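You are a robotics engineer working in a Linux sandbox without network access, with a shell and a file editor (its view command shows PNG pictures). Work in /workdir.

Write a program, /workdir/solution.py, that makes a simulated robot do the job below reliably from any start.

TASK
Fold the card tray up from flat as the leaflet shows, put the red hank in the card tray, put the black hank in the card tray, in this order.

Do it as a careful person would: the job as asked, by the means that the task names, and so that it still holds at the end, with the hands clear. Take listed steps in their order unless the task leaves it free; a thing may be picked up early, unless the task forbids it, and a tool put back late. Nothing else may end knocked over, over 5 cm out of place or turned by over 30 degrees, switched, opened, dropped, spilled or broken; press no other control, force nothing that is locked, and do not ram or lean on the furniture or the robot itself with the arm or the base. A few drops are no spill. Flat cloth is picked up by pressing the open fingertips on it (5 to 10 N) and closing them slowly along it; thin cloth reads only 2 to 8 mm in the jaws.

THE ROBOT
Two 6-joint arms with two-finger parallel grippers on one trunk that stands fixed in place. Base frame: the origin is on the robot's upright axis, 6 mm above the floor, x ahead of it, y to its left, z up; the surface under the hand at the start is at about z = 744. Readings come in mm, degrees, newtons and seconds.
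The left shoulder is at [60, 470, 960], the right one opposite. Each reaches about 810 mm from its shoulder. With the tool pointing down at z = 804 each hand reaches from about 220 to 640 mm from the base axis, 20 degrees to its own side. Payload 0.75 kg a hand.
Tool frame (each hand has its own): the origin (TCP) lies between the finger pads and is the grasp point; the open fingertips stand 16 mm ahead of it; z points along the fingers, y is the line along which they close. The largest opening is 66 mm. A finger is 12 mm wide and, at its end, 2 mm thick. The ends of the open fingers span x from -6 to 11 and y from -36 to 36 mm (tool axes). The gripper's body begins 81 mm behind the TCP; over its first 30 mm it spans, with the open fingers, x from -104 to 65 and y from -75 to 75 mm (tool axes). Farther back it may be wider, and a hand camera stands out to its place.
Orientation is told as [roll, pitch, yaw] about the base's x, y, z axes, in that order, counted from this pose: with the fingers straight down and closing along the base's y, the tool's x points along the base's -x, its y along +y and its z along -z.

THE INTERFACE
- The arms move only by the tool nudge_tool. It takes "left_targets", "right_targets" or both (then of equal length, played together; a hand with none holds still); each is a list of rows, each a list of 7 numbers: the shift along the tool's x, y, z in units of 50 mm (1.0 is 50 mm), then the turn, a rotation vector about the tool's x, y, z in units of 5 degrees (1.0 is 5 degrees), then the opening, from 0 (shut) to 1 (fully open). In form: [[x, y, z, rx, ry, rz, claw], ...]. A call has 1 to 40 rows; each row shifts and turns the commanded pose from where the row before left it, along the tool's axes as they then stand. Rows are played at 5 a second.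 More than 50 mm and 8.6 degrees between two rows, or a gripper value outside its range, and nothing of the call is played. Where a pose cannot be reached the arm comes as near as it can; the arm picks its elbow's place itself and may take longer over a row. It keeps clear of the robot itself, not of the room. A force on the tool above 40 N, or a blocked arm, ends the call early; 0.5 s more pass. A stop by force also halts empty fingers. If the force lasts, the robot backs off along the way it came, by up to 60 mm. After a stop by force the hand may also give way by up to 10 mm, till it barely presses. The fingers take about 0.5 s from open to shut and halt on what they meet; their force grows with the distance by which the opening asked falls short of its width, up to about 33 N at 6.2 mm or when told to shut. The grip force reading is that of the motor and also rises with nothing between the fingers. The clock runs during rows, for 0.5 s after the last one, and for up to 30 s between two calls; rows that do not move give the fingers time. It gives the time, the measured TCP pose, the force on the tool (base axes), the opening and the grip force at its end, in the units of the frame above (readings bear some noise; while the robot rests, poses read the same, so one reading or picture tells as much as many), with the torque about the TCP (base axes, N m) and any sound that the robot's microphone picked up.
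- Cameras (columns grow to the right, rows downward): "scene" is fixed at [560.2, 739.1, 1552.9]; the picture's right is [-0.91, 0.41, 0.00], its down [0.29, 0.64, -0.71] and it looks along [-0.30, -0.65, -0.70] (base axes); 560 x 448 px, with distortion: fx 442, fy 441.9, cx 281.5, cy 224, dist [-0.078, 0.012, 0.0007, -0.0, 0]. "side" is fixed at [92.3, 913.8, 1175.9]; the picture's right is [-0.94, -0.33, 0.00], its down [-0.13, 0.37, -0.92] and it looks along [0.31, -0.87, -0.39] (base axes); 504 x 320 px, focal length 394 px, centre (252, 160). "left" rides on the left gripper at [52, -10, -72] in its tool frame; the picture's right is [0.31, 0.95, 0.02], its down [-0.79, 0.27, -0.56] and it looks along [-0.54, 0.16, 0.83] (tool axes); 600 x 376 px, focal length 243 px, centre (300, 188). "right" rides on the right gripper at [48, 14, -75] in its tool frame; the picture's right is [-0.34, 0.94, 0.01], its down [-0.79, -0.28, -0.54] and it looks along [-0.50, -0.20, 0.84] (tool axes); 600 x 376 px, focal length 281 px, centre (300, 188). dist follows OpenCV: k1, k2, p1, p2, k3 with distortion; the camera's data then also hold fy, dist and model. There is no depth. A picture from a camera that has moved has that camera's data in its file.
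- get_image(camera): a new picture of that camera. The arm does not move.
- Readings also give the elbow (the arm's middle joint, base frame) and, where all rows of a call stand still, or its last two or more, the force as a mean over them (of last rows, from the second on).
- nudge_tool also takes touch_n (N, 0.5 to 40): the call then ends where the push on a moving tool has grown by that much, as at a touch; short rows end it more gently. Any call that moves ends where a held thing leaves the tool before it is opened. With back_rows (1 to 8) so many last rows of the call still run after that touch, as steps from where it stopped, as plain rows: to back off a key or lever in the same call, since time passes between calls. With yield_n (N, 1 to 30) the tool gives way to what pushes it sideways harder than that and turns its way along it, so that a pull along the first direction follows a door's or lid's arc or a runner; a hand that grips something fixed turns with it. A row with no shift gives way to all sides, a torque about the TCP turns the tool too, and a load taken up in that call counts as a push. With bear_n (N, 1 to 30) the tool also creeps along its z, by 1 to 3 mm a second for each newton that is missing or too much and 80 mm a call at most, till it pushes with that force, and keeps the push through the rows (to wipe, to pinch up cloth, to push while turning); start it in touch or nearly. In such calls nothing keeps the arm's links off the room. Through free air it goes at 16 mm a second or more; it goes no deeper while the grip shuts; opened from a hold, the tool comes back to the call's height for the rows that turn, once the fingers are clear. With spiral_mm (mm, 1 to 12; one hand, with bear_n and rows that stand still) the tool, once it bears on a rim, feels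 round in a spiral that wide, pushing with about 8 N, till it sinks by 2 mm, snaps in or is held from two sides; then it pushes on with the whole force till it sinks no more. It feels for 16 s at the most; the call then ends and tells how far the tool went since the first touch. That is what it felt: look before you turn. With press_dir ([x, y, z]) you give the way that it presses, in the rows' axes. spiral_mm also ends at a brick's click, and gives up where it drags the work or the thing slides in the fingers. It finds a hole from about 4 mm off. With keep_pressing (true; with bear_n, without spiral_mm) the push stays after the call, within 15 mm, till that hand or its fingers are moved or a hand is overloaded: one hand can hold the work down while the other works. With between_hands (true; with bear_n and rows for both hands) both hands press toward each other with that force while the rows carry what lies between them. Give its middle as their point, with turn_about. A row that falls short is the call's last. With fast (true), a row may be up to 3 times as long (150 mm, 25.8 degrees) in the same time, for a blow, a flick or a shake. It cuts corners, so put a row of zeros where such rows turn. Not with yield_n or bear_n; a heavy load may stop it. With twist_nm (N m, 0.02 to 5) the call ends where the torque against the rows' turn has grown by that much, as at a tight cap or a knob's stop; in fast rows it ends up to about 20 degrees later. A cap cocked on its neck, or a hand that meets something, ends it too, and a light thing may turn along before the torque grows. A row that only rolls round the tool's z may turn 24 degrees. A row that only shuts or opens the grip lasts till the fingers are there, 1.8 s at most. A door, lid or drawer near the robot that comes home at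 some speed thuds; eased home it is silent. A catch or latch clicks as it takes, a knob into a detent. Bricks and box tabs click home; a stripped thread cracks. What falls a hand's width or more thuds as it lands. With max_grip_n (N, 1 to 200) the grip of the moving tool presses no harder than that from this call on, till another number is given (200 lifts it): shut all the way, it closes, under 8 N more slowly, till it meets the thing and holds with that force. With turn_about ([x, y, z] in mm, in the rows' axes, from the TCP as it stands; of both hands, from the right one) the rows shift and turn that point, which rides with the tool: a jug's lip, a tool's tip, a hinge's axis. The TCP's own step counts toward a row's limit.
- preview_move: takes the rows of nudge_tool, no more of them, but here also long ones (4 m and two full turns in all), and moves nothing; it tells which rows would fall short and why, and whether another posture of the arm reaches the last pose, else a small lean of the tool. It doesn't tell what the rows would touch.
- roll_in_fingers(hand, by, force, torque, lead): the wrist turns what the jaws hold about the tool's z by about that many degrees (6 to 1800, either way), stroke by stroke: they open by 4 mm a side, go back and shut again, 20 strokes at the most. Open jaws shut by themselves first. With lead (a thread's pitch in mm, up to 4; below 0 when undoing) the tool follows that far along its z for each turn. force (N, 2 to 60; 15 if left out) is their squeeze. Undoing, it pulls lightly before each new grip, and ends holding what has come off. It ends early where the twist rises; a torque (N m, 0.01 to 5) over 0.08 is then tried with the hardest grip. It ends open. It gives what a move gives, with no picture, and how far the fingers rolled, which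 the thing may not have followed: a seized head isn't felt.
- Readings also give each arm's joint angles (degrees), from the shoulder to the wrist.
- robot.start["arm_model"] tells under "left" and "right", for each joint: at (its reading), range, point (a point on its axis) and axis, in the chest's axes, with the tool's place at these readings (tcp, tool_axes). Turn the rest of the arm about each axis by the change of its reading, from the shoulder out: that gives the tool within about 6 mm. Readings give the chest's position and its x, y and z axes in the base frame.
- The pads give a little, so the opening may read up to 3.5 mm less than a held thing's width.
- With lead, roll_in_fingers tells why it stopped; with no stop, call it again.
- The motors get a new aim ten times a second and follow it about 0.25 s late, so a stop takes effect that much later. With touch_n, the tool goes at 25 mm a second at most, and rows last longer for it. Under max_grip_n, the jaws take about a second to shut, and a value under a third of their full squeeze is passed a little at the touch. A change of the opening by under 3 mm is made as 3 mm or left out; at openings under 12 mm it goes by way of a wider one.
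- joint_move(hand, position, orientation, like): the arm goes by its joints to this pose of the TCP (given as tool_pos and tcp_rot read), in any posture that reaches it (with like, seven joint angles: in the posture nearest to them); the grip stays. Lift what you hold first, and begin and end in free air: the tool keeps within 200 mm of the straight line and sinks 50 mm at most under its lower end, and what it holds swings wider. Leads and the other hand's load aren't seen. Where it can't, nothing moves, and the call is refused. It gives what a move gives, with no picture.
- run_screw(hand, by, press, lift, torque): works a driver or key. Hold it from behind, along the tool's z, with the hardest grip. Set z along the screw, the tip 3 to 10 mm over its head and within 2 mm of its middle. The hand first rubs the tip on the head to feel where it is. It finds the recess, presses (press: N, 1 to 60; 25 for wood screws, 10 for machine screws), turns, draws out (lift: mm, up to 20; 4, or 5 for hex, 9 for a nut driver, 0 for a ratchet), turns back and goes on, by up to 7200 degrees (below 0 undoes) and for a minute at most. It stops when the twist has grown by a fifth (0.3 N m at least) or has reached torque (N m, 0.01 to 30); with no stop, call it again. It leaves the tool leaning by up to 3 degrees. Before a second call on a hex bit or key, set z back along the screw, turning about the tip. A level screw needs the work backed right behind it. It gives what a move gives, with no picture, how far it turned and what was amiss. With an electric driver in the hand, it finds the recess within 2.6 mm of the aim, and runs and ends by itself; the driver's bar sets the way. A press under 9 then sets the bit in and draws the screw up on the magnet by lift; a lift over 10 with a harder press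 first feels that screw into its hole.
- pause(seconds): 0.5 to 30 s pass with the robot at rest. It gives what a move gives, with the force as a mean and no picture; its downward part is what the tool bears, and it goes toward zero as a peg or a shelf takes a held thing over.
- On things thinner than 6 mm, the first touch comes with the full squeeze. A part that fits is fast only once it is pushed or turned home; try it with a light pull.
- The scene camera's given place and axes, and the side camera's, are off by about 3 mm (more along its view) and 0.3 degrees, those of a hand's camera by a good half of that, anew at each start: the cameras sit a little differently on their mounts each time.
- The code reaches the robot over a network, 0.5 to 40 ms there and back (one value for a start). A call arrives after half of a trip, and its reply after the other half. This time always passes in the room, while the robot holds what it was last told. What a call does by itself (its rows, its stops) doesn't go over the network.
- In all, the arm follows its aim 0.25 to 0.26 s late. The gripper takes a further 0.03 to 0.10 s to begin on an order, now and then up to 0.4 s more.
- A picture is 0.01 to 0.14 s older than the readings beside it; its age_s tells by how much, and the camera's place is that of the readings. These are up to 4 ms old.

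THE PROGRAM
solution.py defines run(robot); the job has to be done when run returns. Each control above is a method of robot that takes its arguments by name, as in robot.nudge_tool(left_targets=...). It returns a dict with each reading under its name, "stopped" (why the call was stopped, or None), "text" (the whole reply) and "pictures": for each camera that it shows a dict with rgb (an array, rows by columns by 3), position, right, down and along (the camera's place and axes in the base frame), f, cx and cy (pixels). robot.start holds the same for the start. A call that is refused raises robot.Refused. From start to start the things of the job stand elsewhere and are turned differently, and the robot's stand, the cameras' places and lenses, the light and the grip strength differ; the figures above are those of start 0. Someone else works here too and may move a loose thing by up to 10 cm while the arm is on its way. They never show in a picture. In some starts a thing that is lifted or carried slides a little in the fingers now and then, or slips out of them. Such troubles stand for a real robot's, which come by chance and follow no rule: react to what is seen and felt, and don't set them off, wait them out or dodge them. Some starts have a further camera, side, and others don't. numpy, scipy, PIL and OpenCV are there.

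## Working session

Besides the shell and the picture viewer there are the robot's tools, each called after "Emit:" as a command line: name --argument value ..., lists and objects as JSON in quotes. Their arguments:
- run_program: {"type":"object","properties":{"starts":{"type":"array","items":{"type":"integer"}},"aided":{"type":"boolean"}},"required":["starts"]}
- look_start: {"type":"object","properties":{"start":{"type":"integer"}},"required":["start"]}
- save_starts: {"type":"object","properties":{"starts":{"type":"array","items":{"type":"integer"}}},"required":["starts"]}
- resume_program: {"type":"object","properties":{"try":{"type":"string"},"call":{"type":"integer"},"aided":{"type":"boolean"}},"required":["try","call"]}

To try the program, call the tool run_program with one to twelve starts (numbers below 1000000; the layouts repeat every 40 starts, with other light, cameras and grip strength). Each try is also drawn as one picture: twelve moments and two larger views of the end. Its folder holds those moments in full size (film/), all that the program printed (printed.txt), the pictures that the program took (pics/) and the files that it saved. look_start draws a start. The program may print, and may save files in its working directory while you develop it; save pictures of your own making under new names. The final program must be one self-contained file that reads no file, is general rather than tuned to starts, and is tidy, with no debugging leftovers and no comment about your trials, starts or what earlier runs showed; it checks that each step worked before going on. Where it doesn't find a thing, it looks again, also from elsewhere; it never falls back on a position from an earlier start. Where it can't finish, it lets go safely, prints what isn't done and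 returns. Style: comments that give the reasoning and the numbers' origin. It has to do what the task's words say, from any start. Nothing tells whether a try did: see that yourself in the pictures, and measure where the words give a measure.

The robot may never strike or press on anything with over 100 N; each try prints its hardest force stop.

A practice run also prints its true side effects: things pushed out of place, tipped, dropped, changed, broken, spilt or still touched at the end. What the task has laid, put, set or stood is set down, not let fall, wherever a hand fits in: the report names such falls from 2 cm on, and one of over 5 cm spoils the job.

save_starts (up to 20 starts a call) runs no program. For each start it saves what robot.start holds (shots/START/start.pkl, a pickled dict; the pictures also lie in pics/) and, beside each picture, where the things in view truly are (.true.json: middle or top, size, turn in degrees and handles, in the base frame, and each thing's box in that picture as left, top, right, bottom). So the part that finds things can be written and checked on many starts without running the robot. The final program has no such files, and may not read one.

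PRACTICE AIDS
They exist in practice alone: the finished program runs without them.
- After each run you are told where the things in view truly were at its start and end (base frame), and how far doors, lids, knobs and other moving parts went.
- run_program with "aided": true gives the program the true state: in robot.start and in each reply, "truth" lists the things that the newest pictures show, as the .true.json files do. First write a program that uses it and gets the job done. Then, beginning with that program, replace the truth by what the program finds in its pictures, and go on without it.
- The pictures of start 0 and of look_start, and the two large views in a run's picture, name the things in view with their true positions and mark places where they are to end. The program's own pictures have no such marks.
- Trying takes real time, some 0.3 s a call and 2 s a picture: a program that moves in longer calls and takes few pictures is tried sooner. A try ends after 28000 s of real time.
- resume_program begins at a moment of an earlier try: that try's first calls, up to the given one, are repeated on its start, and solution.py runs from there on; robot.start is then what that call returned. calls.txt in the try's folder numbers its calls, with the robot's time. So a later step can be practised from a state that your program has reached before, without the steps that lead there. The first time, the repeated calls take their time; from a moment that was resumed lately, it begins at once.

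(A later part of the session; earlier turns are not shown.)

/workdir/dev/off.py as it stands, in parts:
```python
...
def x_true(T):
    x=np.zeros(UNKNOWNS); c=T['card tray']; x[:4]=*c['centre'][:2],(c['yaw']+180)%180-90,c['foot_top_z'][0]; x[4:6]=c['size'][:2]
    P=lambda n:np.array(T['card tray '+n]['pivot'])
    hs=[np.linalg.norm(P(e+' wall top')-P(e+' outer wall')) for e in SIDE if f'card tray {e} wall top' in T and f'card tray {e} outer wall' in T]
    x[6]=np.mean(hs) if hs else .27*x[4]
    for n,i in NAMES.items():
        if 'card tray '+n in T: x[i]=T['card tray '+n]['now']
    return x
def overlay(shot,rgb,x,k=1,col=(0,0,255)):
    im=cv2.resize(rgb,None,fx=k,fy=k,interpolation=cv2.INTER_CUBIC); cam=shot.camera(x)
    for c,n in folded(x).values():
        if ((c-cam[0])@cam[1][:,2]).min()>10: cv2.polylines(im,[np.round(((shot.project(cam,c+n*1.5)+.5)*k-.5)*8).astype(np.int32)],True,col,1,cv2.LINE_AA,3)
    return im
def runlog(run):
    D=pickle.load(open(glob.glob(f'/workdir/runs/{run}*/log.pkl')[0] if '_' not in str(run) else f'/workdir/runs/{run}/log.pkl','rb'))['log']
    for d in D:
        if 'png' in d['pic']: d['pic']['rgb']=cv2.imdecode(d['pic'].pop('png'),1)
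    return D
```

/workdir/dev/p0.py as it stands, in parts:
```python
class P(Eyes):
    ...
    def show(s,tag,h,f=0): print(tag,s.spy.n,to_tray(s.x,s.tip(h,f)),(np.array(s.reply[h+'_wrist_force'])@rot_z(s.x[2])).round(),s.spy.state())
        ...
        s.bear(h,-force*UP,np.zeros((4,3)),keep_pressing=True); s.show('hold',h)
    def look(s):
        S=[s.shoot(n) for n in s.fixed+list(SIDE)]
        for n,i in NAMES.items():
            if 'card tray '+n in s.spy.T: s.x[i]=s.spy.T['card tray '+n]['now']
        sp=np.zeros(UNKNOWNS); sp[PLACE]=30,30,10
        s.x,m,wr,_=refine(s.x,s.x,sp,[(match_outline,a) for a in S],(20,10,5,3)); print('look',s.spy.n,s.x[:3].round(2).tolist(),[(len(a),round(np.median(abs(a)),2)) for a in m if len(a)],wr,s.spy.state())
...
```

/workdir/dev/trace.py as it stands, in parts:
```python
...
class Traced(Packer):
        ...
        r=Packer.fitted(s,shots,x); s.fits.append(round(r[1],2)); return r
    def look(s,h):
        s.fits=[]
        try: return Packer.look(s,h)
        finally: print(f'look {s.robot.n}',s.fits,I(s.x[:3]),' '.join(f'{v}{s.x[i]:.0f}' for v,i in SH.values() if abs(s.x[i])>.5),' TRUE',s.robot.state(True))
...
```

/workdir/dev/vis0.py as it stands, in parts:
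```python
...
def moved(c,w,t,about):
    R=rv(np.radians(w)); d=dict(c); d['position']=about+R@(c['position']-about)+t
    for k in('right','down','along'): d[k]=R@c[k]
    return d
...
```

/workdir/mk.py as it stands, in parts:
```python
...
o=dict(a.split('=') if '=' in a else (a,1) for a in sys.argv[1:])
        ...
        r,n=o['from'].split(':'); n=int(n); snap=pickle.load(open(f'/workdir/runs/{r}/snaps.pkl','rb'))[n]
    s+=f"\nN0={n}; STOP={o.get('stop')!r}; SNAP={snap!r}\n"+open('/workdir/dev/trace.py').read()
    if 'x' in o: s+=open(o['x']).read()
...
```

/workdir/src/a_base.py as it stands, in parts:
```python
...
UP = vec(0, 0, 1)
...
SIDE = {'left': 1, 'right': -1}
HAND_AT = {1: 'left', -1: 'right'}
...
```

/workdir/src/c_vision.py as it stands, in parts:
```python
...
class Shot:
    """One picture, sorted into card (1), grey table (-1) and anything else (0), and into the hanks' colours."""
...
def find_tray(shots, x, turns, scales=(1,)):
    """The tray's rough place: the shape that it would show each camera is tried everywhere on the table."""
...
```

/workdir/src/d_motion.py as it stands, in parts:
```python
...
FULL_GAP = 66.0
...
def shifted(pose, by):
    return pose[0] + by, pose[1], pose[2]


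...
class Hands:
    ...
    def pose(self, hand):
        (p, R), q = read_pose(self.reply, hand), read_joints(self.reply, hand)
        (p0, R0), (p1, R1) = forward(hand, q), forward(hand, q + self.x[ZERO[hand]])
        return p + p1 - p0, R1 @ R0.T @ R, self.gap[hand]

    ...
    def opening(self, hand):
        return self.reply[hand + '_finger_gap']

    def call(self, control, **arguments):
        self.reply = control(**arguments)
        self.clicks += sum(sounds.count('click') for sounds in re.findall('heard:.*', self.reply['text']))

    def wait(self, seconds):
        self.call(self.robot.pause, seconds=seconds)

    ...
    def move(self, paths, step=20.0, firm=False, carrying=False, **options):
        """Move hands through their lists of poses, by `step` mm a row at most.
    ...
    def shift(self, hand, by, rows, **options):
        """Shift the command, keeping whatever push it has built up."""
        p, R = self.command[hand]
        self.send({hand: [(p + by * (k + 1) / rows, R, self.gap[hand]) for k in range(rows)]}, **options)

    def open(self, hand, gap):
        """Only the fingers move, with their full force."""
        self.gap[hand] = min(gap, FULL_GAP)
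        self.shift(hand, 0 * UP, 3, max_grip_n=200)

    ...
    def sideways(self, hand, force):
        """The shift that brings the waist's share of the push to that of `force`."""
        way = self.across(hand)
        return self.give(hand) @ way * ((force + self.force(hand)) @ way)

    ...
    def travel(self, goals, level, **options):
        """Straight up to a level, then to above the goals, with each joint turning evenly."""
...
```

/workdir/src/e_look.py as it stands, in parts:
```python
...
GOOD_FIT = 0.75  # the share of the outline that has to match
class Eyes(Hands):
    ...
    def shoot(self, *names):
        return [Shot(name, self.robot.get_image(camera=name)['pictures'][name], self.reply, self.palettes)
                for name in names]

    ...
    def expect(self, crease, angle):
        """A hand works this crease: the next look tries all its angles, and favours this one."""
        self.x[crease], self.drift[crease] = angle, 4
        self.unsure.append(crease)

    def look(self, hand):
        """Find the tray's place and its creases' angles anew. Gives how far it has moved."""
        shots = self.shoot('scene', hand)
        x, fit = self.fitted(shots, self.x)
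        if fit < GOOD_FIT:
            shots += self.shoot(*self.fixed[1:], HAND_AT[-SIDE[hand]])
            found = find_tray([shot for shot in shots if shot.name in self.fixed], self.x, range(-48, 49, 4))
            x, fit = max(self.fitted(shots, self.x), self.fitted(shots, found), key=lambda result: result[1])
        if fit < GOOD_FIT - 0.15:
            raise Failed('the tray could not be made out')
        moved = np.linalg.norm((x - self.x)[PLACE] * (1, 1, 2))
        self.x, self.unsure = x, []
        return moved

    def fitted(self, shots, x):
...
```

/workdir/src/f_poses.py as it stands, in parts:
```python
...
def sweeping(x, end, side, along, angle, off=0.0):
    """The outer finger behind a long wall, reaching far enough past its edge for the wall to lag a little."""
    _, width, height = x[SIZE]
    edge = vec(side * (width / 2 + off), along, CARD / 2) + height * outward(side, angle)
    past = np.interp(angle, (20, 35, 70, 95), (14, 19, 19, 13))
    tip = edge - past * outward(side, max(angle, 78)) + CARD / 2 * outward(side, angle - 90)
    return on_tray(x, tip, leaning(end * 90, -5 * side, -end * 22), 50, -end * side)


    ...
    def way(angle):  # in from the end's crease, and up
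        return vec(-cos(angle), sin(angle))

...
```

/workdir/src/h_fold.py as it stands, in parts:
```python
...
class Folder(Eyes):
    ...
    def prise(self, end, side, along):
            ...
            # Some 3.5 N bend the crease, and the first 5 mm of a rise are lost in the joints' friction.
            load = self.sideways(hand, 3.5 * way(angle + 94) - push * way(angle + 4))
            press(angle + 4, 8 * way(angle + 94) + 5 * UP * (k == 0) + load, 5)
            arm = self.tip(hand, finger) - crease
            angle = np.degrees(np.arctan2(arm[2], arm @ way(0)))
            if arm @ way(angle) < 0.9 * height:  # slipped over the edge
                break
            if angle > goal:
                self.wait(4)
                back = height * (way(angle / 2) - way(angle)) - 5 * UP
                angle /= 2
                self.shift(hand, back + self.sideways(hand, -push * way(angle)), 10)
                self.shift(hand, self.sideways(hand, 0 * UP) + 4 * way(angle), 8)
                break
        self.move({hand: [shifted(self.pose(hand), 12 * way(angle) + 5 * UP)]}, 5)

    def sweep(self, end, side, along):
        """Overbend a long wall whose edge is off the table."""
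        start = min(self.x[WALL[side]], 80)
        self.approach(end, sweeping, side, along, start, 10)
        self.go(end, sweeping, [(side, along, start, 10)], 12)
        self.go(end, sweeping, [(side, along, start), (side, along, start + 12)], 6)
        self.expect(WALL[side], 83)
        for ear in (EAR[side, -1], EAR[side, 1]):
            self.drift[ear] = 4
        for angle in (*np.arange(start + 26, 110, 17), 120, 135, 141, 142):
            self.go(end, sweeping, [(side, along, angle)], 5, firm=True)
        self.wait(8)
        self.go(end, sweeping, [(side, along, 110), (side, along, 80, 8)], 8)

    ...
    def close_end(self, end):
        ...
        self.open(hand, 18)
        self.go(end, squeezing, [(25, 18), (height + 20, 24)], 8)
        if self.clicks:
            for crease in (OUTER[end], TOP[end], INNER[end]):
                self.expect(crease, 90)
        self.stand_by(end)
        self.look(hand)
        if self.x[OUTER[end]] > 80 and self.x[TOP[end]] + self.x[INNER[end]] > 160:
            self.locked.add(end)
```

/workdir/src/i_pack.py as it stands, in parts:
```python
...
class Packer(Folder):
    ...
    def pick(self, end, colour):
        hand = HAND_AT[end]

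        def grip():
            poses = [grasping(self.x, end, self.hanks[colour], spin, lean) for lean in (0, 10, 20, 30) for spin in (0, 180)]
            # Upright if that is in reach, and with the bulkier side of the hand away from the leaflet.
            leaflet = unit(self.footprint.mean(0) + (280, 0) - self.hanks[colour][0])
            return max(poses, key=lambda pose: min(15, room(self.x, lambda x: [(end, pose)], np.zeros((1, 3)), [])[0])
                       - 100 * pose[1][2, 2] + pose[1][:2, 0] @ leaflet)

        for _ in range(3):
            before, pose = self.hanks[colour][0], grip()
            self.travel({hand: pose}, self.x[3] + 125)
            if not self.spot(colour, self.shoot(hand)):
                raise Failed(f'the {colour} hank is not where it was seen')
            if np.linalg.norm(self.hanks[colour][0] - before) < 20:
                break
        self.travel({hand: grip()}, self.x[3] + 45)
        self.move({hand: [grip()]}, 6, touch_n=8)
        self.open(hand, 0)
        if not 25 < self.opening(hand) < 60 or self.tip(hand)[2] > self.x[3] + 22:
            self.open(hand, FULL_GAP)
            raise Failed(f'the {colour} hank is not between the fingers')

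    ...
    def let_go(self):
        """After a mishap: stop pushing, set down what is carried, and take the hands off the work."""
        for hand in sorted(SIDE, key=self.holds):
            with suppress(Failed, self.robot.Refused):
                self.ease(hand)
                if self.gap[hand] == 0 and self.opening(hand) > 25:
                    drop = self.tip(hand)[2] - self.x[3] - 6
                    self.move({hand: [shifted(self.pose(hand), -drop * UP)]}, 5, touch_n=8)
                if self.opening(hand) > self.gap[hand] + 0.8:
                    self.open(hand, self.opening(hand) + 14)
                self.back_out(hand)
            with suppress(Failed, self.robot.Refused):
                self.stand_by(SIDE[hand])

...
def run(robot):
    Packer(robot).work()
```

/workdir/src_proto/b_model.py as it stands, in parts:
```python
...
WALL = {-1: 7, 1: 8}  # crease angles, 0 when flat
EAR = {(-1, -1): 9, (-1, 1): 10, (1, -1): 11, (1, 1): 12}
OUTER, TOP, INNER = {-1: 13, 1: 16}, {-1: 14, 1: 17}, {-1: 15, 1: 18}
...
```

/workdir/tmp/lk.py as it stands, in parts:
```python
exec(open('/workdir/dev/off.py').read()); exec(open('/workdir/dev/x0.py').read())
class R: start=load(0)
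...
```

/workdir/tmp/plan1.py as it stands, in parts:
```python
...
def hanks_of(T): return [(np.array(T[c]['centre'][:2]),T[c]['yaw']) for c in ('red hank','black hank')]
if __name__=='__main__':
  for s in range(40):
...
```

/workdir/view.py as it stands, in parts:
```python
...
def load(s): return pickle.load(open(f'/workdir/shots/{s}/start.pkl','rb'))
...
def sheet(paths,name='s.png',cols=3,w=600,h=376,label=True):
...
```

```bash
cd /workdir; grep -v '^ [0-9]' $(ls -d runs/* | tail -1)/out.txt | cut -c1-190
```

```text
== survey() call 0 t=0 real=0
spot 33 red ('[317 414]', 51) ('[319 414 756]', 51.0, 0)
spot 33 black ('[432 -387]', 20) ('[429 -391 756]', 19.0, 0)
    [454.8, -6.4, -7.3, 744.4, 203.9, 141.6, 56.0] [-1.3, -0.2, 0.2, 2.4, 1.0, -0.0, 1.4, 0.2, -0.0, -2.4, -1.7, 1.9] {'name': 'card tray', 'centre': [456.0, -8.0, 746.0], 'size': [203.0, 14
== raise_wall[-1 1] call 33 t=48 real=34
room wall_needs (-1, 1, 45) [26]
look 36 [0.98] [455 -6 -7]   TRUE |456,-8 y-8
look 42 [0.98] [455 -6 -7]   TRUE |456,-8 y-8
== prise[1 -1 45] call 42 t=67 real=54
look 61 [0.98] [458 -4 -8] F19  TRUE F22 |459,-6 y-9
== prise[1 -1 45] call 61 t=97 real=91
look 71 [0.98] [458 -4 -8] F20  TRUE F22 |459,-6 y-9
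look 78 [0.88] [458 -4 -8] F20  TRUE F22 |459,-6 y-9
== sweep[1 -1 45] call 81 t=127 real=123
look 84 [0.92] [458 -4 -8] F21  TRUE F22 |459,-6 y-9
look 99 [0.8] [459 -4 -9] F94 rf3  TRUE F85 lf-10 rf-10 |460,-6 y-9
== raise_wall[1] call 99 t=161 real=165
== draw[-1 -1 395 -4 -1] call 99 t=161 real=166
look 106 [0.69, 0.81, 0.81] [458 -4 -9] F94 lf3 rf5  TRUE F85 lf-10 rf-10 |460,-6 y-9
look 112 [0.85] [400 -5 -0] F89 lf3 rf5  TRUE F86 lf-10 rf-10 |401,-6 y-1
room wall_needs (1, -1, 70) [19]
look 115 [0.87] [400 -5 -1] F84 lf3 rf5  TRUE F86 lf-10 rf-10 |401,-6 y-1
look 121 [0.92] [402 -4 -0] F83 lf3 rf5  TRUE F85 lf-10 rf-10 |401,-6 y-1
== prise[-1 1 -70] call 121 t=196 real=199
look 133 [0.92] [402 -4 -0] F83 B1 lf3 rf5  TRUE F85 B3 lf-10 rf-10 |401,-6 y-1
== prise[-1 1 -70] call 133 t=212 real=220
look 148 [0.92] [402 -4 -0] F84 B8 lf3 rf5  TRUE F85 B13 lf-10 rf-10 |402,-6 y-1
== prise[-1 1 -70] call 148 t=237 real=252
look 165 [0.85] [397 -4 -0] F89 B13 lf2 rf5  TRUE F85 B28 lf-10 rf-10 |402,-6 y-1
== prise[-1 1 -70] call 165 t=264 real=289
look 175 [0.93] [402 -4 -0] F86 B23 lf2 rf5  TRUE F85 B28 lf-10 rf-10 |403,-6 y-1
look 180 [0.91] [401 -5 -0] F84 B26 lf2 rf5  TRUE F85 B28 lf-10 rf-10 |402,-6 y-1
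== sweep[-1 1 -70] call 183 t=292 real=321
look 186 [0.89] [403 -4 -0] F84 B26 lf2 rf5  TRUE F85 B28 lf-10 rf-10 |402,-6 y-1
look 201 [0.85] [402 -5 -0] F84 B83 lf2 lb-3 rf4 rb-5  TRUE F85 B84 lf-10 lb-6 rf-10 rb-6 |403,-6 y-1
== turn_ear[1 -1] call 201 t=325 real=362
room ear_needs (1,) [28]
look 206 [0.92] [403 -4 -0] F83 B85 lf2 lb-6 rf4 rb-5  TRUE F85 B84 lf-10 lb-6 rf-10 rb-6 |403,-6 y-1
look 212 [0.89] [403 -5 -0] F82 B85 lf1 lb-7 rf4 rb-5  TRUE F85 B84 lf-10 lb-6 rf-10 rb-6 |403,-6 y-1
look 220 [0.96] [402 -5 -0] F82 B84 lf84 lb-8 rf4 rb-6  TRUE F83 B84 lf82 lb-6 rf-10 rb-6 |403,-6 y-1
== turn_ear[1 1] call 220 t=366 real=409
room ear_needs (1,) [28]
look 223 [0.95] [402 -5 -0] F82 B84 lf84 lb-7 rf4 rb-6  TRUE F83 B84 lf82 lb-6 rf-10 rb-6 |403,-6 y-1
look 231 [0.96] [402 -4 0] F80 B83 lf84 lb85 rf3 rb-5  TRUE F83 B82 lf82 lb81 rf-10 rb-6 |401,-5 y0
== turn_ear[-1 -1] call 231 t=394 real=445
room ear_needs (-1,) [32]
look 236 [0.87] [401 -4 0] F81 B82 lf84 lb85 rf3 rb-7  TRUE F83 B82 lf82 lb81 rf-10 rb-6 |401,-6 y0
look 242 [0.8] [402 -4 0] F79 B83 lf84 lb85 rf2 rb-7  TRUE F83 B82 lf82 lb81 rf-10 rb-6 |401,-6 y0
look 250 [0.89] [401 -4 -0] F81 B82 lf84 lb85 rf88 rb-7  TRUE F83 B82 lf82 lb81 rf82 rb-6 |401,-6 y0
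== turn_ear[-1 1] call 250 t=434 real=488
room ear_needs (-1,) [32]
look 253 [0.87] [401 -4 0] F81 B81 lf84 lb85 rf88 rb-7  TRUE F83 B82 lf82 lb81 rf82 rb-6 |401,-6 y0
look 261 [0.88] [401 -4 -0] F81 B81 lf84 lb85 rf88 rb84  TRUE F83 B81 lf82 lb81 rf82 rb81 |401,-6 y-1
== raise_flap[1] call 261 t=463 real=525
room flap_needs (1, -1) [52]
look 266 [0.91] [399 -5 -1] F83 B80 lf85 lb85 rf88 rb84  TRUE F83 B81 lf82 lb81 rf82 rb81 |401,-6 y-1
look 280 [0.9] [400 -8 -1] F85 B79 lf85 lb85 rf88 rb85 Lo48  TRUE F85 B80 lf82 lb81 rf82 rb81 Lo46 Lt1 Li1 |401,-10 y-1
== raise_flap[-1] call 280 t=506 real=571
room flap_needs (-1, -1) [60]
look 284 [0.96] [399 -8 -1] F85 B80 lf85 lb85 rf88 rb85 Lo47  TRUE F85 B80 lf82 lb81 rf82 rb81 Lo46 Lt1 Li1 |401,-10 y-1
look 298 [0.96] [401 -4 -1] F84 B79 lf85 lb85 rf88 rb85 Lo46 Ro47  TRUE F84 B80 lf82 lb81 rf82 rb81 Lo45 Lt1 Li1 Ro46 Rt1 Ri1 |402,-6 y-1
== close_end[-1] call 298 t=549 real=614
room tuck_needs (-1,) [41]
look 301 [0.95] [401 -4 -1] F84 B78 lf85 lb85 rf88 rb85 Lo46 Ro48  TRUE F84 B80 lf82 lb81 rf82 rb81 Lo45 Lt1 Li1 Ro46 Rt1 Ri1 |402,-6 y-1
look 307 [0.95] [402 -4 -1] F84 B79 lf85 lb85 rf88 rb85 Lo46 Ro49  TRUE F84 B80 lf82 lb81 rf82 rb81 Lo45 Lt1 Li1 Ro46 Rt1 Ri1 |403,-6 y-1
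look 315 [0.97] [403 -3 -1] F86 B79 lf85 lb85 rf88 rb85 Lo46 Ro46  TRUE F86 B80 lf83 lb81 rf83 rb81 Lo45 Lt1 Li1 Ro45 Rt1 Ri1 |403,-6 y-1
look 323 [0.95] [402 -4 -1] F86 B83 lf85 lb85 rf88 rb85 Lo46 Ro46  TRUE F86 B85 lf83 lb82 rf83 rb82 Lo45 Lt1 Li1 Ro45 Rt1 Ri1 |403,-6 y-1
   >> 342 ['heard: click, click']
look 348 [0.97] [404 -3 -0] F86 B86 lf85 lb85 rf88 rb85 Lo45 Ro89 Rt88 Ri88  TRUE F87 B87 lf84 lb84 rf90 rb90 Lo43 Lt1 Li1 Ro90 Rt80 Ri99 |405,-6 y-1
== close_end[1] call 348 t=630 real=719
room tuck_needs (1,) [36]
look 353 [0.93] [404 -4 -0] F86 B88 lf85 lb85 rf88 rb84 Lo44 Ro91 Rt88 Ri88  TRUE F87 B87 lf84 lb84 rf90 rb90 Lo43 Lt1 Li1 Ro90 Rt80 Ri99 |405,-6 y-1
look 361 [0.7, 0.82, 0.82] [404 -3 -0] F87 B87 lf85 lb85 rf88 rb84 Lo45 Ro91 Rt88 Ri88  TRUE F87 B87 lf84 lb84 rf90 rb90 Lo43 Lt1 Li1 Ro90 Rt80 Ri99 |405,-6 y-1
   >> 380 ['heard: click, click']
look 388 [0.98] [407 -4 -1] F88 B89 lf84 lb85 rf88 rb83 Lo88 Lt88 Li88 Ro92 Rt88 Ri88  TRUE F89 B89 lf90 lb90 rf90 rb90 Lo90 Lt81 Li98 Ro90 Rt80 Ri99 |407,-4 y-1
== pack('red',) call 388 t=691 real=803
spot 394 red ('[316 414]', 51) ('[319 414 756]', 51.0, 0)
look 396 [0.98] [407 -3 -1] F88 B89 lf84 lb85 rf88 rb83 Lo88 Lt88 Li88 Ro91 Rt88 Ri88  TRUE F89 B89 lf90 lb90 rf90 rb90 Lo90 Lt81 Li98 Ro90 Rt80 Ri99 |407,-5 y-1
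room hank_needs (1, 1) [37]
== pick(1, 'red') call 396 t=698 real=811
spot 398 red False ('[319 414 756]', 51.0, 0)
While trying to put the red hank in: the red hank is not where it was seen
== let_go() call 398 t=704 real=814
look 405 [0.98] [407 -3 -1] F88 B90 lf84 lb84 rf88 rb83 Lo87 Lt88 Li88 Ro90 Rt88 Ri88  TRUE F89 B89 lf90 lb90 rf90 rb90 Lo90 Lt81 Li98 Ro90 Rt80 Ri99 |407,-5 y-1
== pack('red',) call 405 t=715 real=821
spot 410 red ('[316 414]', 51) ('[319 414 756]', 51.0, 0)
look 412 [0.98] [407 -3 -1] F88 B90 lf84 lb84 rf88 rb82 Lo87 Lt88 Li88 Ro90 Rt88 Ri88  TRUE F89 B89 lf90 lb90 rf90 rb90 Lo90 Lt81 Li98 Ro90 Rt80 Ri99 |407,-5 y-1
room hank_needs (1, 1) [37]
== pick(1, 'red') call 412 t=717 real=825
spot 414 red False ('[319 414 756]', 51.0, 0)
While trying to put the red hank in: the red hank is not where it was seen
== let_go() call 414 t=722 real=828
look 421 [0.98] [406 -3 -1] F88 B90 lf83 lb84 rf88 rb82 Lo86 Lt88 Li88 Ro90 Rt88 Ri88  TRUE F89 B89 lf90 lb90 rf90 rb90 Lo90 Lt81 Li98 Ro90 Rt80 Ri99 |407,-5 y-1
== pack('red',) call 421 t=733 real=834
spot 426 red ('[316 414]', 51) ('[319 414 756]', 51.0, 0)
look 428 [0.98] [407 -3 -1] F88 B90 lf83 lb84 rf88 rb82 Lo85 Lt88 Li88 Ro91 Rt88 Ri88  TRUE F89 B89 lf90 lb90 rf90 rb90 Lo90 Lt81 Li98 Ro90 Rt80 Ri99 |407,-5 y-1
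room hank_needs (1, 1) [37]
== pick(1, 'red') call 428 t=735 real=838
spot 430 red False ('[319 414 756]', 51.0, 0)
While trying to put the red hank in: the red hank is not where it was seen
== let_go() call 430 t=741 real=841
look 437 [0.98] [407 -3 -1] F88 B90 lf83 lb84 rf88 rb82 Lo85 Lt88 Li88 Ro91 Rt88 Ri88  TRUE F89 B89 lf90 lb90 rf90 rb90 Lo90 Lt81 Li98 Ro90 Rt80 Ri99 |407,-5 y-1
== pack('red',) call 437 t=752 real=847
spot 442 red ('[316 414]', 51) ('[319 414 756]', 51.0, 0)
look 444 [0.98] [407 -3 -1] F88 B90 lf83 lb83 rf88 rb81 Lo84 Lt88 Li88 Ro91 Rt88 Ri88  TRUE F89 B89 lf90 lb90 rf90 rb90 Lo90 Lt81 Li98 Ro90 Rt80 Ri99 |407,-5 y-1
room hank_needs (1, 1) [37]
== pick(1, 'red') call 444 t=754 real=851
spot 446 red False ('[319 414 756]', 51.0, 0)
While trying to put the red hank in: the red hank is not where it was seen
== let_go() call 446 t=760 real=854
look 453 [0.98] [407 -3 -1] F88 B90 lf82 lb83 rf88 rb81 Lo84 Lt88 Li88 Ro91 Rt88 Ri88  TRUE F89 B89 lf90 lb90 rf90 rb90 Lo90 Lt81 Li98 Ro90 Rt80 Ri99 |407,-5 y-1
== pack('red',) call 453 t=771 real=861
spot 458 red ('[316 414]', 51) ('[319 414 756]', 51.0, 0)
look 460 [0.98] [407 -3 -1] F88 B90 lf82 lb83 rf88 rb81 Lo83 Lt88 Li88 Ro91 Rt88 Ri88  TRUE F89 B89 lf90 lb90 rf90 rb90 Lo90 Lt81 Li98 Ro90 Rt80 Ri99 |407,-5 y-1
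room hank_needs (1, 1) [37]
== pick(1, 'red') call 460 t=773 real=865
spot 462 red False ('[319 414 756]', 51.0, 0)
While trying to put the red hank in: the red hank is not where it was seen
== let_go() call 462 t=778 real=868
== let_go() call 466 t=786 real=872
Not done: put the red hank in; put the black hank in
END call 471 t=794 real=876 F89 B89 lf90 lb90 rf90 rb90 Lo90 Lt81 Li98 Ro90 Rt80 Ri99 |407,-5 y-1
```

```bash
cd /workdir && cat > dev/show.py <<'E'
"""python dev/show.py RUN n[c|r|b] ... : picture with true outline (blue) + class map"""
exec(open('/workdir/dev/off.py').read())
def shots_of(run):
    D=runlog(run); st=load(int(run.split('start')[1])%40); pal={}
    for d in D: d['shot']=Shot(d['cam'],d['pic'],d['r'],pal)
    return D
if __name__=='__main__':
    D={d['n']:d for d in shots_of(sys.argv[1])}; ims=[]
    for a in sys.argv[2:]:
        d=D[int(a.rstrip('crb'))]; sh=d['shot']; x=d['x'].copy()
        if 'card tray' in d['T']: x[7:19]=x_true(d['T'])[7:19]
        im=overlay(sh,d['pic']['rgb'].copy(),x); cv2.putText(im,a,(4,16),0,.55,(255,255,0)); ims.append(im)
        if a[-1]=='c': ims.append(np.dstack([np.uint8(sh.card*127+128)]*3))
        if a[-1] in 'rb': ims.append(np.dstack([np.uint8(sh.cord['red' if a[-1]=='r' else 'black'])*255]*3))
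    sheet(ims,cols=min(len(ims),4 if len(ims)>6 else 2 if len(ims)==4 else 3),w=450 if len(ims)>6 else 560,h=290 if len(ims)>6 else 360)
E
python dev/show.py 048_start0 98c 99c 164c 165c 398r 361c
```

```text
(no output)
```

View /workdir/tmp/s.png

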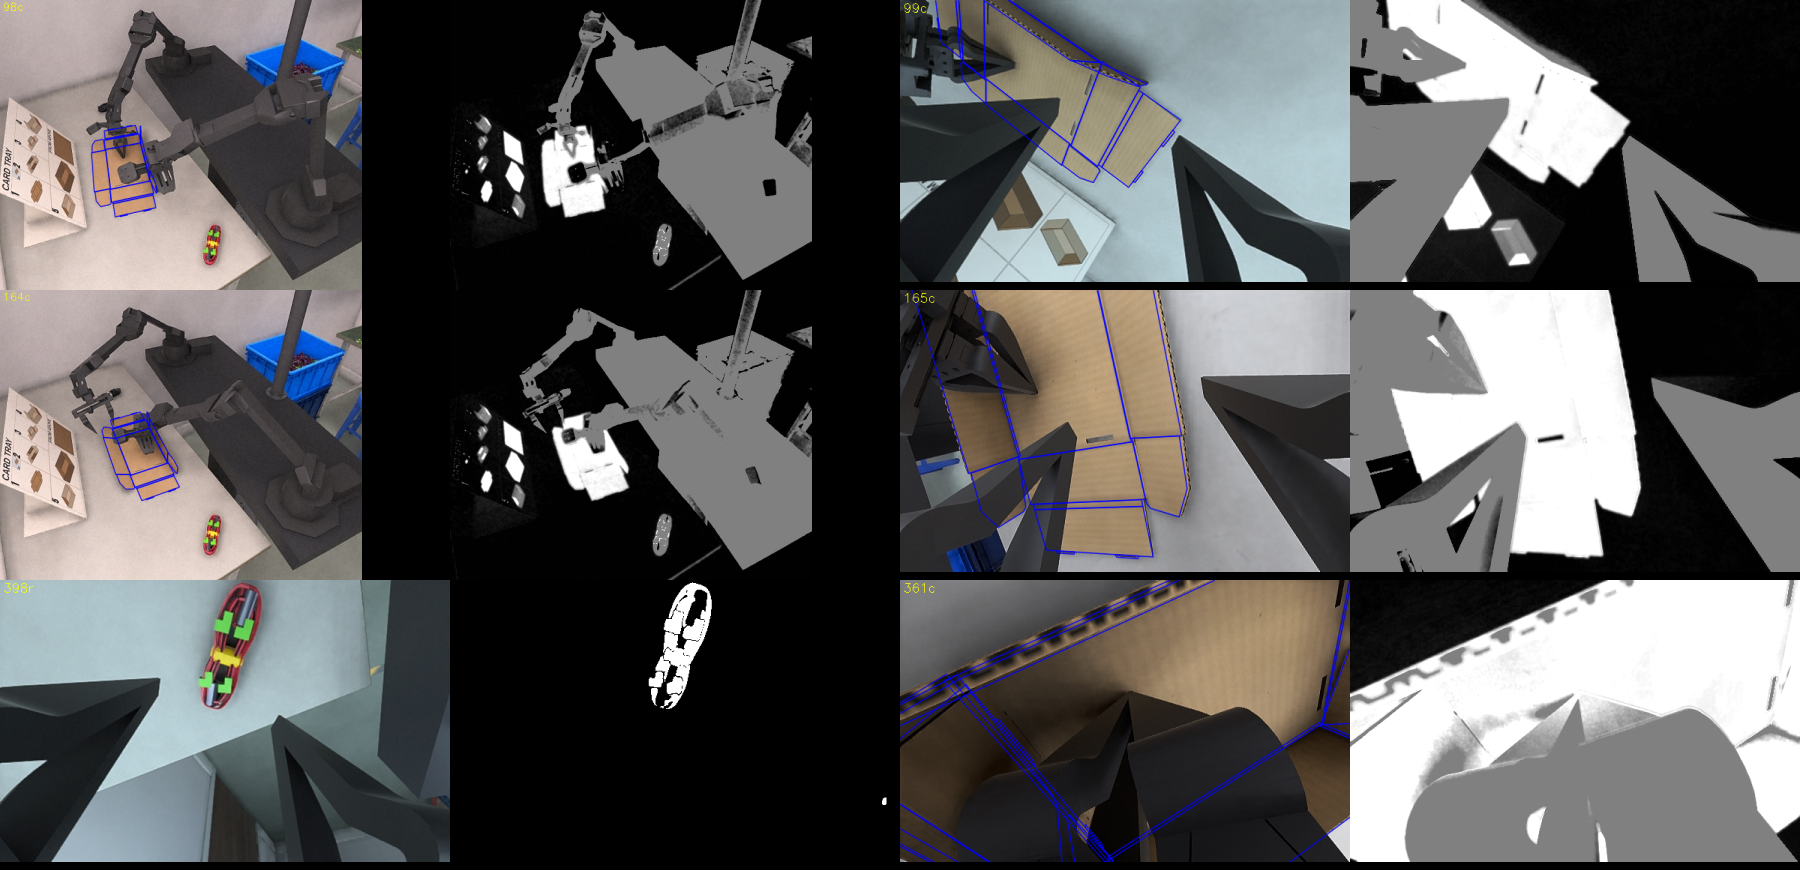

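```bash
cd /workdir && awk '/^ [0-9]/ && (($1>=37 && $1<=110) || ($1>=213 && $1<=219) || ($1>=267&&$1<=278) || ($1>=308&&$1<=346))' runs/048_start0/out.txt | cut -c1-120
```

```text
 37 r holdi[25 13 25] e[1 0 2] [26 13 8] f[-4 -5 1] g0.0 
 38 r bear [26 13 2] f[1 -1 17] g0.0 
 39 r bear [26 13 2] f[0 -11 26] g0.0 
 43 l prisi[-1 45 14 8] e[-1 2 -0] [-110 50 16] f[0 1 2] g65.9 
 44 l prisi[-1 45 0 -1] e[-0 -3 1] [-95 45 9] f[-3 3 4] g65.9 
 45 l shift [-95 45 9] f[-5 1 3] g65.9 
 46 l shift [-94 46 8] f[-10 -2 4] g65.9 |456,-7 y-8
 47 l bear [-93 46 8] f[-13 -0 7] g65.9 
 48 l bear [-93 48 7] f[-5 -3 -1] g65.9 |457,-7 y-8
 49 l bear [-93 47 11] f[-10 -0 -3] g65.9 F4
 50 l bear [-93 47 13] f[-10 1 -4] g65.9 F6
 51 l bear [-90 48 17] f[-14 1 -3] g65.9 F11 |458,-7 y-9
 52 l bear [-89 49 19] f[-12 2 -5] g65.9 F13 |458,-6 y-9
 53 l bear [-88 49 23] f[-16 5 -4] g66.2 F18
 54 l bear [-81 49 37] f[-16 9 3] g66.2 F34 |459,-6 y-9
 56 l shift [-74 48 46] f[-25 17 24] g66.2 F45
 57 l shift [-71 44 41] f[1 -0 -0] g65.9 F22
 62 l prisi[-1 45 14 8] e[1 -2 2] [-104 46 18] f[-2 1 2] g65.9 
 63 l prisi[-1 45 0 -1] e[-5 -1 1] [-96 47 9] f[-7 7 7] g65.9 
 64 l shift [-96 47 8] f[-10 6 10] g65.9 
 65 l shift [-94 47 8] f[-8 1 7] g65.9 
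 66 l bear [-93 47 8] f[-6 0 6] g65.9 
 67 l bear [-85 55 10] f[-6 1 -0] g65.9 F25
 73 r shift [21 10 2] f[-5 -3 4] g0.0 
 74 r shift [22 9 2] f[2 -1 8] g0.0 
 75 r shift [31 10 14] f[-4 -6 0] g0.0 
 79 r holdi[10 -30 25] e[-0 -2 3] [10 -32 9] f[-3 -4 1] g0.0 
 80 r bear [9 -33 2] f[-0 -3 19] g0.0 
 81 r bear [9 -33 2] f[-1 -5 22] g0.0 
 85 l sweep[-1 45 20 10] e[-3 2 -1] [-109 47 7] f[-1 2 3] g50.0 F19
 86 l sweep[-1 45 32] e[-5 -3 -3] [-96 43 11] f[-4 2 -1] g50.5 F24
 87 l sweep[-1 45 46] e[-10 -3 -5] [-92 43 19] f[-8 3 -0] g51.0 F32
 88 l sweep[-1 45 63] e[-0 -5 4] [-69 41 38] f[-7 1 0] g50.8 F65
 89 l sweep[-1 45 80] e[-1 -3 1] [-55 43 43] f[-7 0 -0] g50.5 F80
 90 l sweep[-1 45 97] e[-3 -2 -2] [-45 44 45] f[-9 1 -2] g50.8 F93
 91 l sweep[-1 45 120] e[4 3 3] [-22 49 44] f[-8 1 2] g50.8 F123
 92 l sweep[-1 45 135] e[4 3 3] [-13 49 38] f[-9 4 6] g50.8 F136 lf-2 rf-2
 93 l sweep[-1 45 141] e[4 3 3] [-10 49 35] f[-10 6 10] g51.0 F141 lf-12 rf-12
 94 l sweep[-1 45 142] e[4 3 2] [-9 49 33] f[-9 6 9] g50.8 F144 lf-19 rf-19
 96 l sweep[-1 45 80 8] e[3 6 -8] [-60 52 34] f[4 -2 -3] g50.0 F86 lf-10 rf-10 |460,-6 y-9
 101 r shift [12 -38 3] f[-3 -4 2] g0.0 
 107 r pinch[-1 0] e[-1 0 2] [-70 -35 34] f[2 1 1] g1.9 F93 |459,-6 y-9
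 108 r pinch[-1 0] e[4 -1 2] [-64 -36 35] f[5 3 -1] g1.9 |401,-6 y-1
 109 r pinch[-1 40 -20] e[-5 0 -2] [-71 -35 75] f[-0 -0 -2] g39.7 F86
 213 l strad[-1 47 6] e[-2 -1 -1] [-39 131 17] f[-4 3 1] g5.7 lf45
 214 l strad[-1 120 6] e[4 2 -0] [-24 76 14] f[-2 4 2] g5.7 F86 lf112
 215 l strad[-1 135 6] e[-0 -1 0] [-36 63 14] f[-2 4 1] g5.7 F83 lf131
 216 l strad[-1 142 0] e[-2 -3 0] [-42 57 14] f[0 -3 -1] g2.4 lf141
 218 l strad[-1 85 66 106] e[-0 1 1] [-27 104 110] f[1 -2 -2] g65.9 lf82
 267 r pinch[-1 0] e[-2 -1 0] [-76 -36 33] f[-1 -0 1] g1.9 |399,-6 y-1
 268 l wedgi[-1 -15 4] e[-0 1 -3] [-45 209 29] f[-2 0 2] g65.9 
 269 r pinch[-1 0 25 16] e[-0 0 0] [-59 -35 71] f[-4 -4 1] g1.9 F86 |403,-5 y-1 t16
 270 l wedgi[-1 16 5] e[1 -1 3] [-44 177 35] f[-2 1 1] g65.9 
 271 r pinch[-1 0 25 0] e[1 0 1] [-72 -35 33] f[3 2 -2] g1.9 Lo8 Lt4 Li3 |402,-6 y-2
 272 r shift [-73 -35 33] f[4 7 10] g1.9 F83 Li4 Ro1 |401,-6 y-2
 273 l wedgi[-1 22 92] e[3 4 -1] [-27 79 116] f[-3 3 1] g65.9 B80 lf89 lb88 Lo85 Lt7 Li6 |401,-7 y-2
 275 l wedgi[-1 -25 42] e[-5 -3 1] [-38 180 119] f[3 -2 -2] g65.9 lf82 lb81 Lo47 Lt1 Li1
 276 r shift [-73 -39 35] f[-3 -3 0] g1.9 F85 Lo46 |401,-10 y-1 t1
 277 r pinch[-1 40 -20] e[3 1 -10] [-73 -34 68] f[0 0 -3] g40.2 Ro0 |401,-10 y-1
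 308 r right[-1 17] e[-0 -0 0] [-75 -45 44] f[1 1 2] g29.4 
 309 r right[-1 0] e[-4 3 -1] [-62 -42 43] f[-3 -3 0] g29.7 F86 lf83 rf83 Ro45
 310 r right[-1 0] e[-2 0 -1] [-59 -45 43] f[1 4 -2] g29.7 F88 lf85 rf85
 312 r right[-1 14] e[7 -3 1] [-65 -48 45] f[3 4 -2] g29.4 F86 lf83 rf83
 316 r right[1 23] e[-1 1 -1] [79 -44 43] f[-1 -1 2] g29.4 
 317 r right[1 0] e[3 -2 -2] [60 -47 42] f[7 5 -3] g29.7 B88 lb85 rb85
 318 r right[1 0] e[1 -2 -1] [58 -47 43] f[6 5 -3] g29.7 B90 lb87 rb87
 320 r right[1 14] e[-3 5 4] [68 -40 48] f[-4 -5 1] g29.4 B85 lb82 rb82
 324 r tucki[32 -58 64] e[-1 1 0] [8 -236 53] f[2 -0 2] g60.5 
 325 r tucki[91 45] e[5 -4 1] [15 -100 81] f[-3 -4 3] g60.2 F83 B82 lf82 lb81 rf92 rb92 Ro91 Rt24 Ri14
 326 r tucki[89 65 41] e[4 0 2] [14 -89 69] f[0 -4 3] g60.5 rf93 Rt43
 327 r tucki[85 80 38 1] e[-3 3 1] [7 -83 58] f[2 0 4] g51.0 rf92 rb93 Rt58 Ri13
 328 r tucki[85 95 34 1] e[-4 3 -0] [6 -84 51] f[-4 -2 4] g44.0 F84 B83 rf91 rb94 Rt73 Ri12
 329 r tucki[85 110 30 1] e[-3 2 -0] [7 -87 47] f[-3 -3 4] g37.0 F85 B85 lb82 rb93 Ro90 Rt87
 330 r tucki[86 125 28 1] e[-3 2 0] [7 -89 45] f[-5 -3 7] g30.8 F86 B86 lf83 lb83 rf90 rb91 Lo44 Ro89 Rt98 Ri16
 331 r tucki[88 145 30 1] e[-0 1 1] [10 -91 37] f[-4 -1 6] g26.2 Lo43 Rt99 Ri39
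 332 r tucki[89 150 44 1] e[2 -3 -2] [12 -91 21] f[-3 -2 4] g29.4 rb90 Rt98 Ri54
 333 r squee[20 24] e[2 -0 -2] [12 -91 18] f[2 3 3] g24.3 Ri60
 334 r squee[22 19] e[-2 -0 -4] [8 -94 18] f[8 11 -4] g21.9 Rt96 Ri65 |401,-7 y-2
 335 r squee[24 14] e[-2 -1 -5] [8 -97 19] f[3 5 -7] g15.9 Rt77 Ri93 |401,-8 y-3
 336 r squee[25 10] e[-3 -2 -4] [7 -100 21] f[2 5 -10] g10.8 Ro90 Rt70 Ri108
 337 r squee[25 0] e[-2 -1 -1] [8 -100 24] f[-1 3 -10] g8.1 Ri110 |401,-8 y-2 t1
 338 r squee[25 0] e[-1 -1 -0] [9 -100 25] f[3 6 -8] g8.1 |402,-8 y-2 t1
 339 r squee[25 0] e[0 -1 2] [10 -99 27] f[-0 2 -8] g8.9 |402,-7 y-2 t2
 340 r squee[21 0] e[4 1 8] [14 -97 29] f[1 2 -6] g8.9 |405,-6 y-1 t2
 341 r squee[17 0] e[5 0 4] [15 -98 21] f[-3 -1 9] g8.9 Rt72 Ri108 |405,-6 y-1
 342 r squee[13 0] e[5 -0 1] [15 -98 14] f[4 3 7] g9.2 F87 B87 lf84 lb84 Rt80 Ri100
 343 r shift [15 -98 14] f[-2 -2 -2] g9.2 
 344 r shift [15 -97 13] f[2 2 0] g18.1 Ri99
 345 r squee[76 24] e[4 -1 3] [14 -92 79] f[-0 0 -2] g24.0 
```

```bash
cd /workdir && cat > ed.py <<'E'
def rep(f,a,b,n=1):
    p='/workdir/src/'+f if '/' not in f else '/workdir/'+f
    s=open(p).read(); assert s.count(a)>=1,(f,a); assert n==0 or s.count(a)==n,(f,a,s.count(a)); open(p,'w').write(s.replace(a,b))
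def cut(f,a,b,new):
    p='/workdir/src/'+f if '/' not in f else '/workdir/'+f
    s=open(p).read(); i=s.index(a); j=s.index(b,i) if b else len(s); open(p,'w').write(s[:i]+new+s[j:])
E
python - <<'E'
from ed import *
import re
cut('e_look.py','    def look(self','        if fit < GOOD_FIT - 0.15','''    def look(self):
        """Find the tray's place and its creases' angles anew. Gives how far it has moved."""
        # A hank in the fingers fills that hand's picture.
        shots = self.shoot(*self.fixed, *(hand for hand in SIDE if not self.carries(hand)))
        x, fit = self.fitted(shots, self.x)
        if fit < GOOD_FIT:
            found = find_tray(shots[:len(self.fixed)], self.x, range(-48, 49, 4))
            x, fit = max((x, fit), self.fitted(shots, found), key=lambda result: result[1])
''')
rep('d_motion.py','''    def call(self''','''    def carries(self, hand):
        return self.gap[hand] == 0 and self.opening(hand) > 25

    def call(self''')
for f in ('h_fold.py','i_pack.py'):
    s=open('src/'+f).read(); s=re.sub(r"self\.look\((HAND_AT\[-?end\]|hand|'left')\)","self.look()",s); open('src/'+f,'w').write(s)
rep('dev/trace.py','def look(s,h):','def look(s):'); rep('dev/trace.py','Packer.look(s,h)','Packer.look(s)')
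rep('i_pack.py','if self.gap[hand] == 0 and self.opening(hand) > 25:','if self.carries(hand):')
rep('i_pack.py','''            self.travel({hand: pose}, self.x[3] + 125)''','''            self.travel({hand: shifted(pose, 30 * pose[1][:, 0])}, self.x[3] + 135)  # the camera looks backward''')
cut('h_fold.py','                self.wait(4)\n','        self.move({hand: [shifted(self.pose(hand), 12 * way','''                self.wait(4)
                self.expect(WALL[side], 0.55 * angle)
                self.shift(hand, self.sideways(hand, 0 * UP) + 12 * way(0) - 5 * UP, 12)
                break
''')
rep('h_fold.py','self.drift[ear] = 4','self.x[ear], self.drift[ear] = -6, 4  # they meet the flaps, and are bent back a little')
rep('f_poses.py','-end * 22), 50, -end * side)','-end * 22), np.interp(angle, (30, 60), (FULL_GAP, 50)),\n                   -end * side)')
rep('h_fold.py','''            self.locked.add(end)
''','''            self.locked.add(end)
            creases = [OUTER[end], TOP[end], INNER[end], EAR[-1, end], EAR[1, end], *WALL.values()]
            self.x[creases], self.drift[creases] = 89, 0
''')
E
python mk.py from=048_start0:388; cat > o.sh <<'E'
#!/bin/bash
# o.sh [-v] [run...] : compact log
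v=0; [ "$1" = -v ] && { v=1; shift; }
for d in ${@:-$(ls /workdir/runs | tail -1)}; do f=$(ls -d /workdir/runs/$d*)/out.txt
if [ $v = 1 ]; then sed -E 's/^(look [0-9]+ \[[^]]*\] \[[^]]*\]).*\|/\1 |/' $f | cut -c1-150; else grep -v '^ [0-9]' $f | cut -c1-170; fi; done
E
```

```text
(no output)
```

Emit:
resume_program --try "048_start0" --call 388 --aided true

```text
start 0: the program ran to its end; ended at 791 s after 102 calls; force stops 0; side effects: none; picture: runs/049_start0/film.png
truly, at the start (base frame, mm): card tray middle [456.0, -8.0, 746.0], turned -98.0 degrees; red hank middle [319.0, 414.0, 756.0], turned -129.0 degrees; card tray inside top [460.0, -9.0, 747.0], turned -98.0 degrees; black hank middle [429.0, -391.0, 756.0], turned -161.0 degrees; card tray left front ear middle [376.0, 134.0, 746.0], turned to 0.0 degrees (shut 90.0, open 0.0); card tray left inner wall middle [482.0, 181.0, 746.0], turned to 0.0 degrees (shut 90.0, open 0.0); card tray left wall top middle [478.0, 151.0, 746.0], turned to 0.0 degrees (shut 90.0, open 0.0); card tray left outer wall middle [473.0, 120.0, 746.0], turned to 0.0 degrees (shut 90.0, open 0.0); card tray front wall middle [357.0, 5.0, 746.0], turned to 0.0 degrees (shut 90.0, open 0.0); card tray right front ear middle [340.0, -124.0, 746.0], turned to 0.0 degrees (shut 90.0, open 0.0); card tray left back ear middle [571.0, 108.0, 746.0], turned to 0.0 degrees (shut 90.0, open 0.0); card tray right outer wall middle [438.0, -137.0, 746.0], turned to 0.0 degrees (shut 90.0, open 0.0); card tray right wall top middle [434.0, -168.0, 746.0], turned to 0.0 degrees (shut 90.0, open 0.0); card tray right inner wall middle [430.0, -198.0, 746.0], turned to 0.0 degrees (shut 90.0, open 0.0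); card tray back wall middle [555.0, -22.0, 746.0], turned to 0.0 degrees (shut 90.0, open 0.0); card tray right back ear middle [536.0, -151.0, 746.0], turned to 0.0 degrees (shut 90.0, open 0.0)
truly, at the end (base frame, mm): card tray middle [407.0, -5.0, 746.0], turned -91.0 degrees; red hank middle [451.0, 0.0, 759.0], turned 88.0 degrees; card tray inside top [411.0, -5.0, 747.0], turned -91.0 degrees; black hank middle [381.0, -4.0, 759.0], turned -93.0 degrees; card tray right wall top middle [405.0, -103.0, 802.0], turned to 79.9 degrees (shut 90.0, open 0.0); card tray left wall top middle [409.0, 94.0, 802.0], turned to 80.7 degrees (shut 90.0, open 0.0); card tray left outer wall middle [409.0, 97.0, 774.0], turned to 89.6 degrees (shut 90.0, open 0.0); card tray right inner wall middle [405.0, -99.0, 775.0], turned to 99.2 degrees (shut 90.0, open 0.0); card tray left inner wall middle [409.0, 90.0, 775.0], turned to 98.5 degrees (shut 90.0, open 0.0)
truly, parts that move: card tray left front ear turns from 90 (shut) to 0 (open) degrees: 0 at the start, -22.6 to 141.2 on the way, 89.6 at the end; card tray left inner wall turns from 90 (shut) to 0 (open) degrees: 0 at the start, 0 to 110 on the way, 98.5 at the end; card tray left wall top turns from 90 (shut) to 0 (open) degrees: 0 at the start, 0 to 98.6 on the way, 80.7 at the end; card tray left outer wall turns from 90 (shut) to 0 (open) degrees: 0 at the start, 0 to 90.5 on the way, 89.6 at the end; card tray front wall turns from 90 (shut) to 0 (open) degrees: 0 at the start, 0 to 144.3 on the way, 89.3 at the end; card tray right front ear turns from 90 (shut) to 0 (open) degrees: 0 at the start, -22.6 to 141 on the way, 89.6 at the end; card tray left back ear turns from 90 (shut) to 0 (open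) degrees: 0 at the start, -17.8 to 138.8 on the way, 89.6 at the end; card tray right outer wall turns from 90 (shut) to 0 (open) degrees: 0 at the start, 0 to 90.7 on the way, 89.6 at the end
```

```bash
cd /workdir; bash o.sh -v | head -80
```

```text
== pack('red',) call 388 t=691 real=785
 389 r shift [-31 -44 2] f[-3 -3 2] g0.0 F89 B89 lf90 lb90 rf90 rb90 Lo90 Lt81 Li98 Ro90 Rt80 Ri99 |407,-4 y-1
spot 394 red ('[316 414]', 51) ('[319 414 756]', 51.0, 0)
look 398 [0.99] [406 -3 -1] |407,-5 y-1
room hank_needs (1, 1) [37]
== pick(1, 'red') call 398 t=698 real=794
spot 400 red ('[317 417]', 52) ('[319 414 756]', 51.0, 0)
 403 l shift [-97 420 5] f[0 -1 -0] g44.6 
look 407 [0.99] [406 -3 -1] |407,-5 y-1
 411 l shift [30 -2 19] f[1 -1 1] g56.4 
look 417 [0.99] [406 -3 -1] |407,-5 y-1
spot 418 red False ('[437 -3 759]', 88.0, 0)
While trying to put the red hank in: the red hank is not seen in the tray
== let_go() call 418 t=725 real=820
 419 l shift [-6 -1 142] f[4 -5 0] g65.9 
 420 l shift [-4 -3 152] f[-4 5 -2] g65.9 
 421 l shift [-10 -2 134] f[6 -7 0] g65.9 
look 430 [0.99] [406 -3 -1] |407,-5 y-1
== pack('red',) call 430 t=742 real=830
spot 435 red ('[434 -11]', 87) ('[437 -3 759]', 88.0, 0)
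look 439 [0.99] [406 -3 -1] |407,-5 y-1
== pack('black',) call 439 t=744 real=835
spot 444 black ('[432 -387]', 20) ('[429 -391 756]', 19.0, 0)
look 448 [0.99] [406 -3 -1] |407,-5 y-1
room hank_needs (-1, -1) [16]
== pick(-1, 'black') call 448 t=746 real=840
spot 450 black ('[434 -388]', 19) ('[429 -391 756]', 19.0, 0)
 453 r shift [34 -384 4] f[0 -1 3] g44.3 
look 457 [0.94] [406 -3 -1] |407,-5 y-1
 461 r shift [-27 0 18] f[-2 -3 2] g56.2 
look 467 [0.99] [406 -3 -1] |407,-5 y-1
spot 468 black False ('[381 -4 759]', 87.0, 0)
While trying to put the black hank in: the black hank is not seen in the tray
== let_go() call 468 t=770 real=859
 471 r shift [6 2 165] f[-4 -5 -2] g65.9 
 472 r shift [3 -1 151] f[6 7 1] g65.9 
 473 r shift [7 3 170] f[-5 -5 -1] g65.9 
look 480 [0.99] [406 -3 -1] |407,-5 y-1
== pack('black',) call 480 t=786 real=869
spot 485 black ('[377 -9]', 85) ('[381 -4 759]', 87.0, 0)
look 489 [0.99] [406 -3 -1] |407,-5 y-1
END call 490 t=791 real=874 F89 B89 lf90 lb90 rf90 rb90 Lo90 Lt81 Li98 Ro90 Rt80 Ri99 |407,-5 y-1
```

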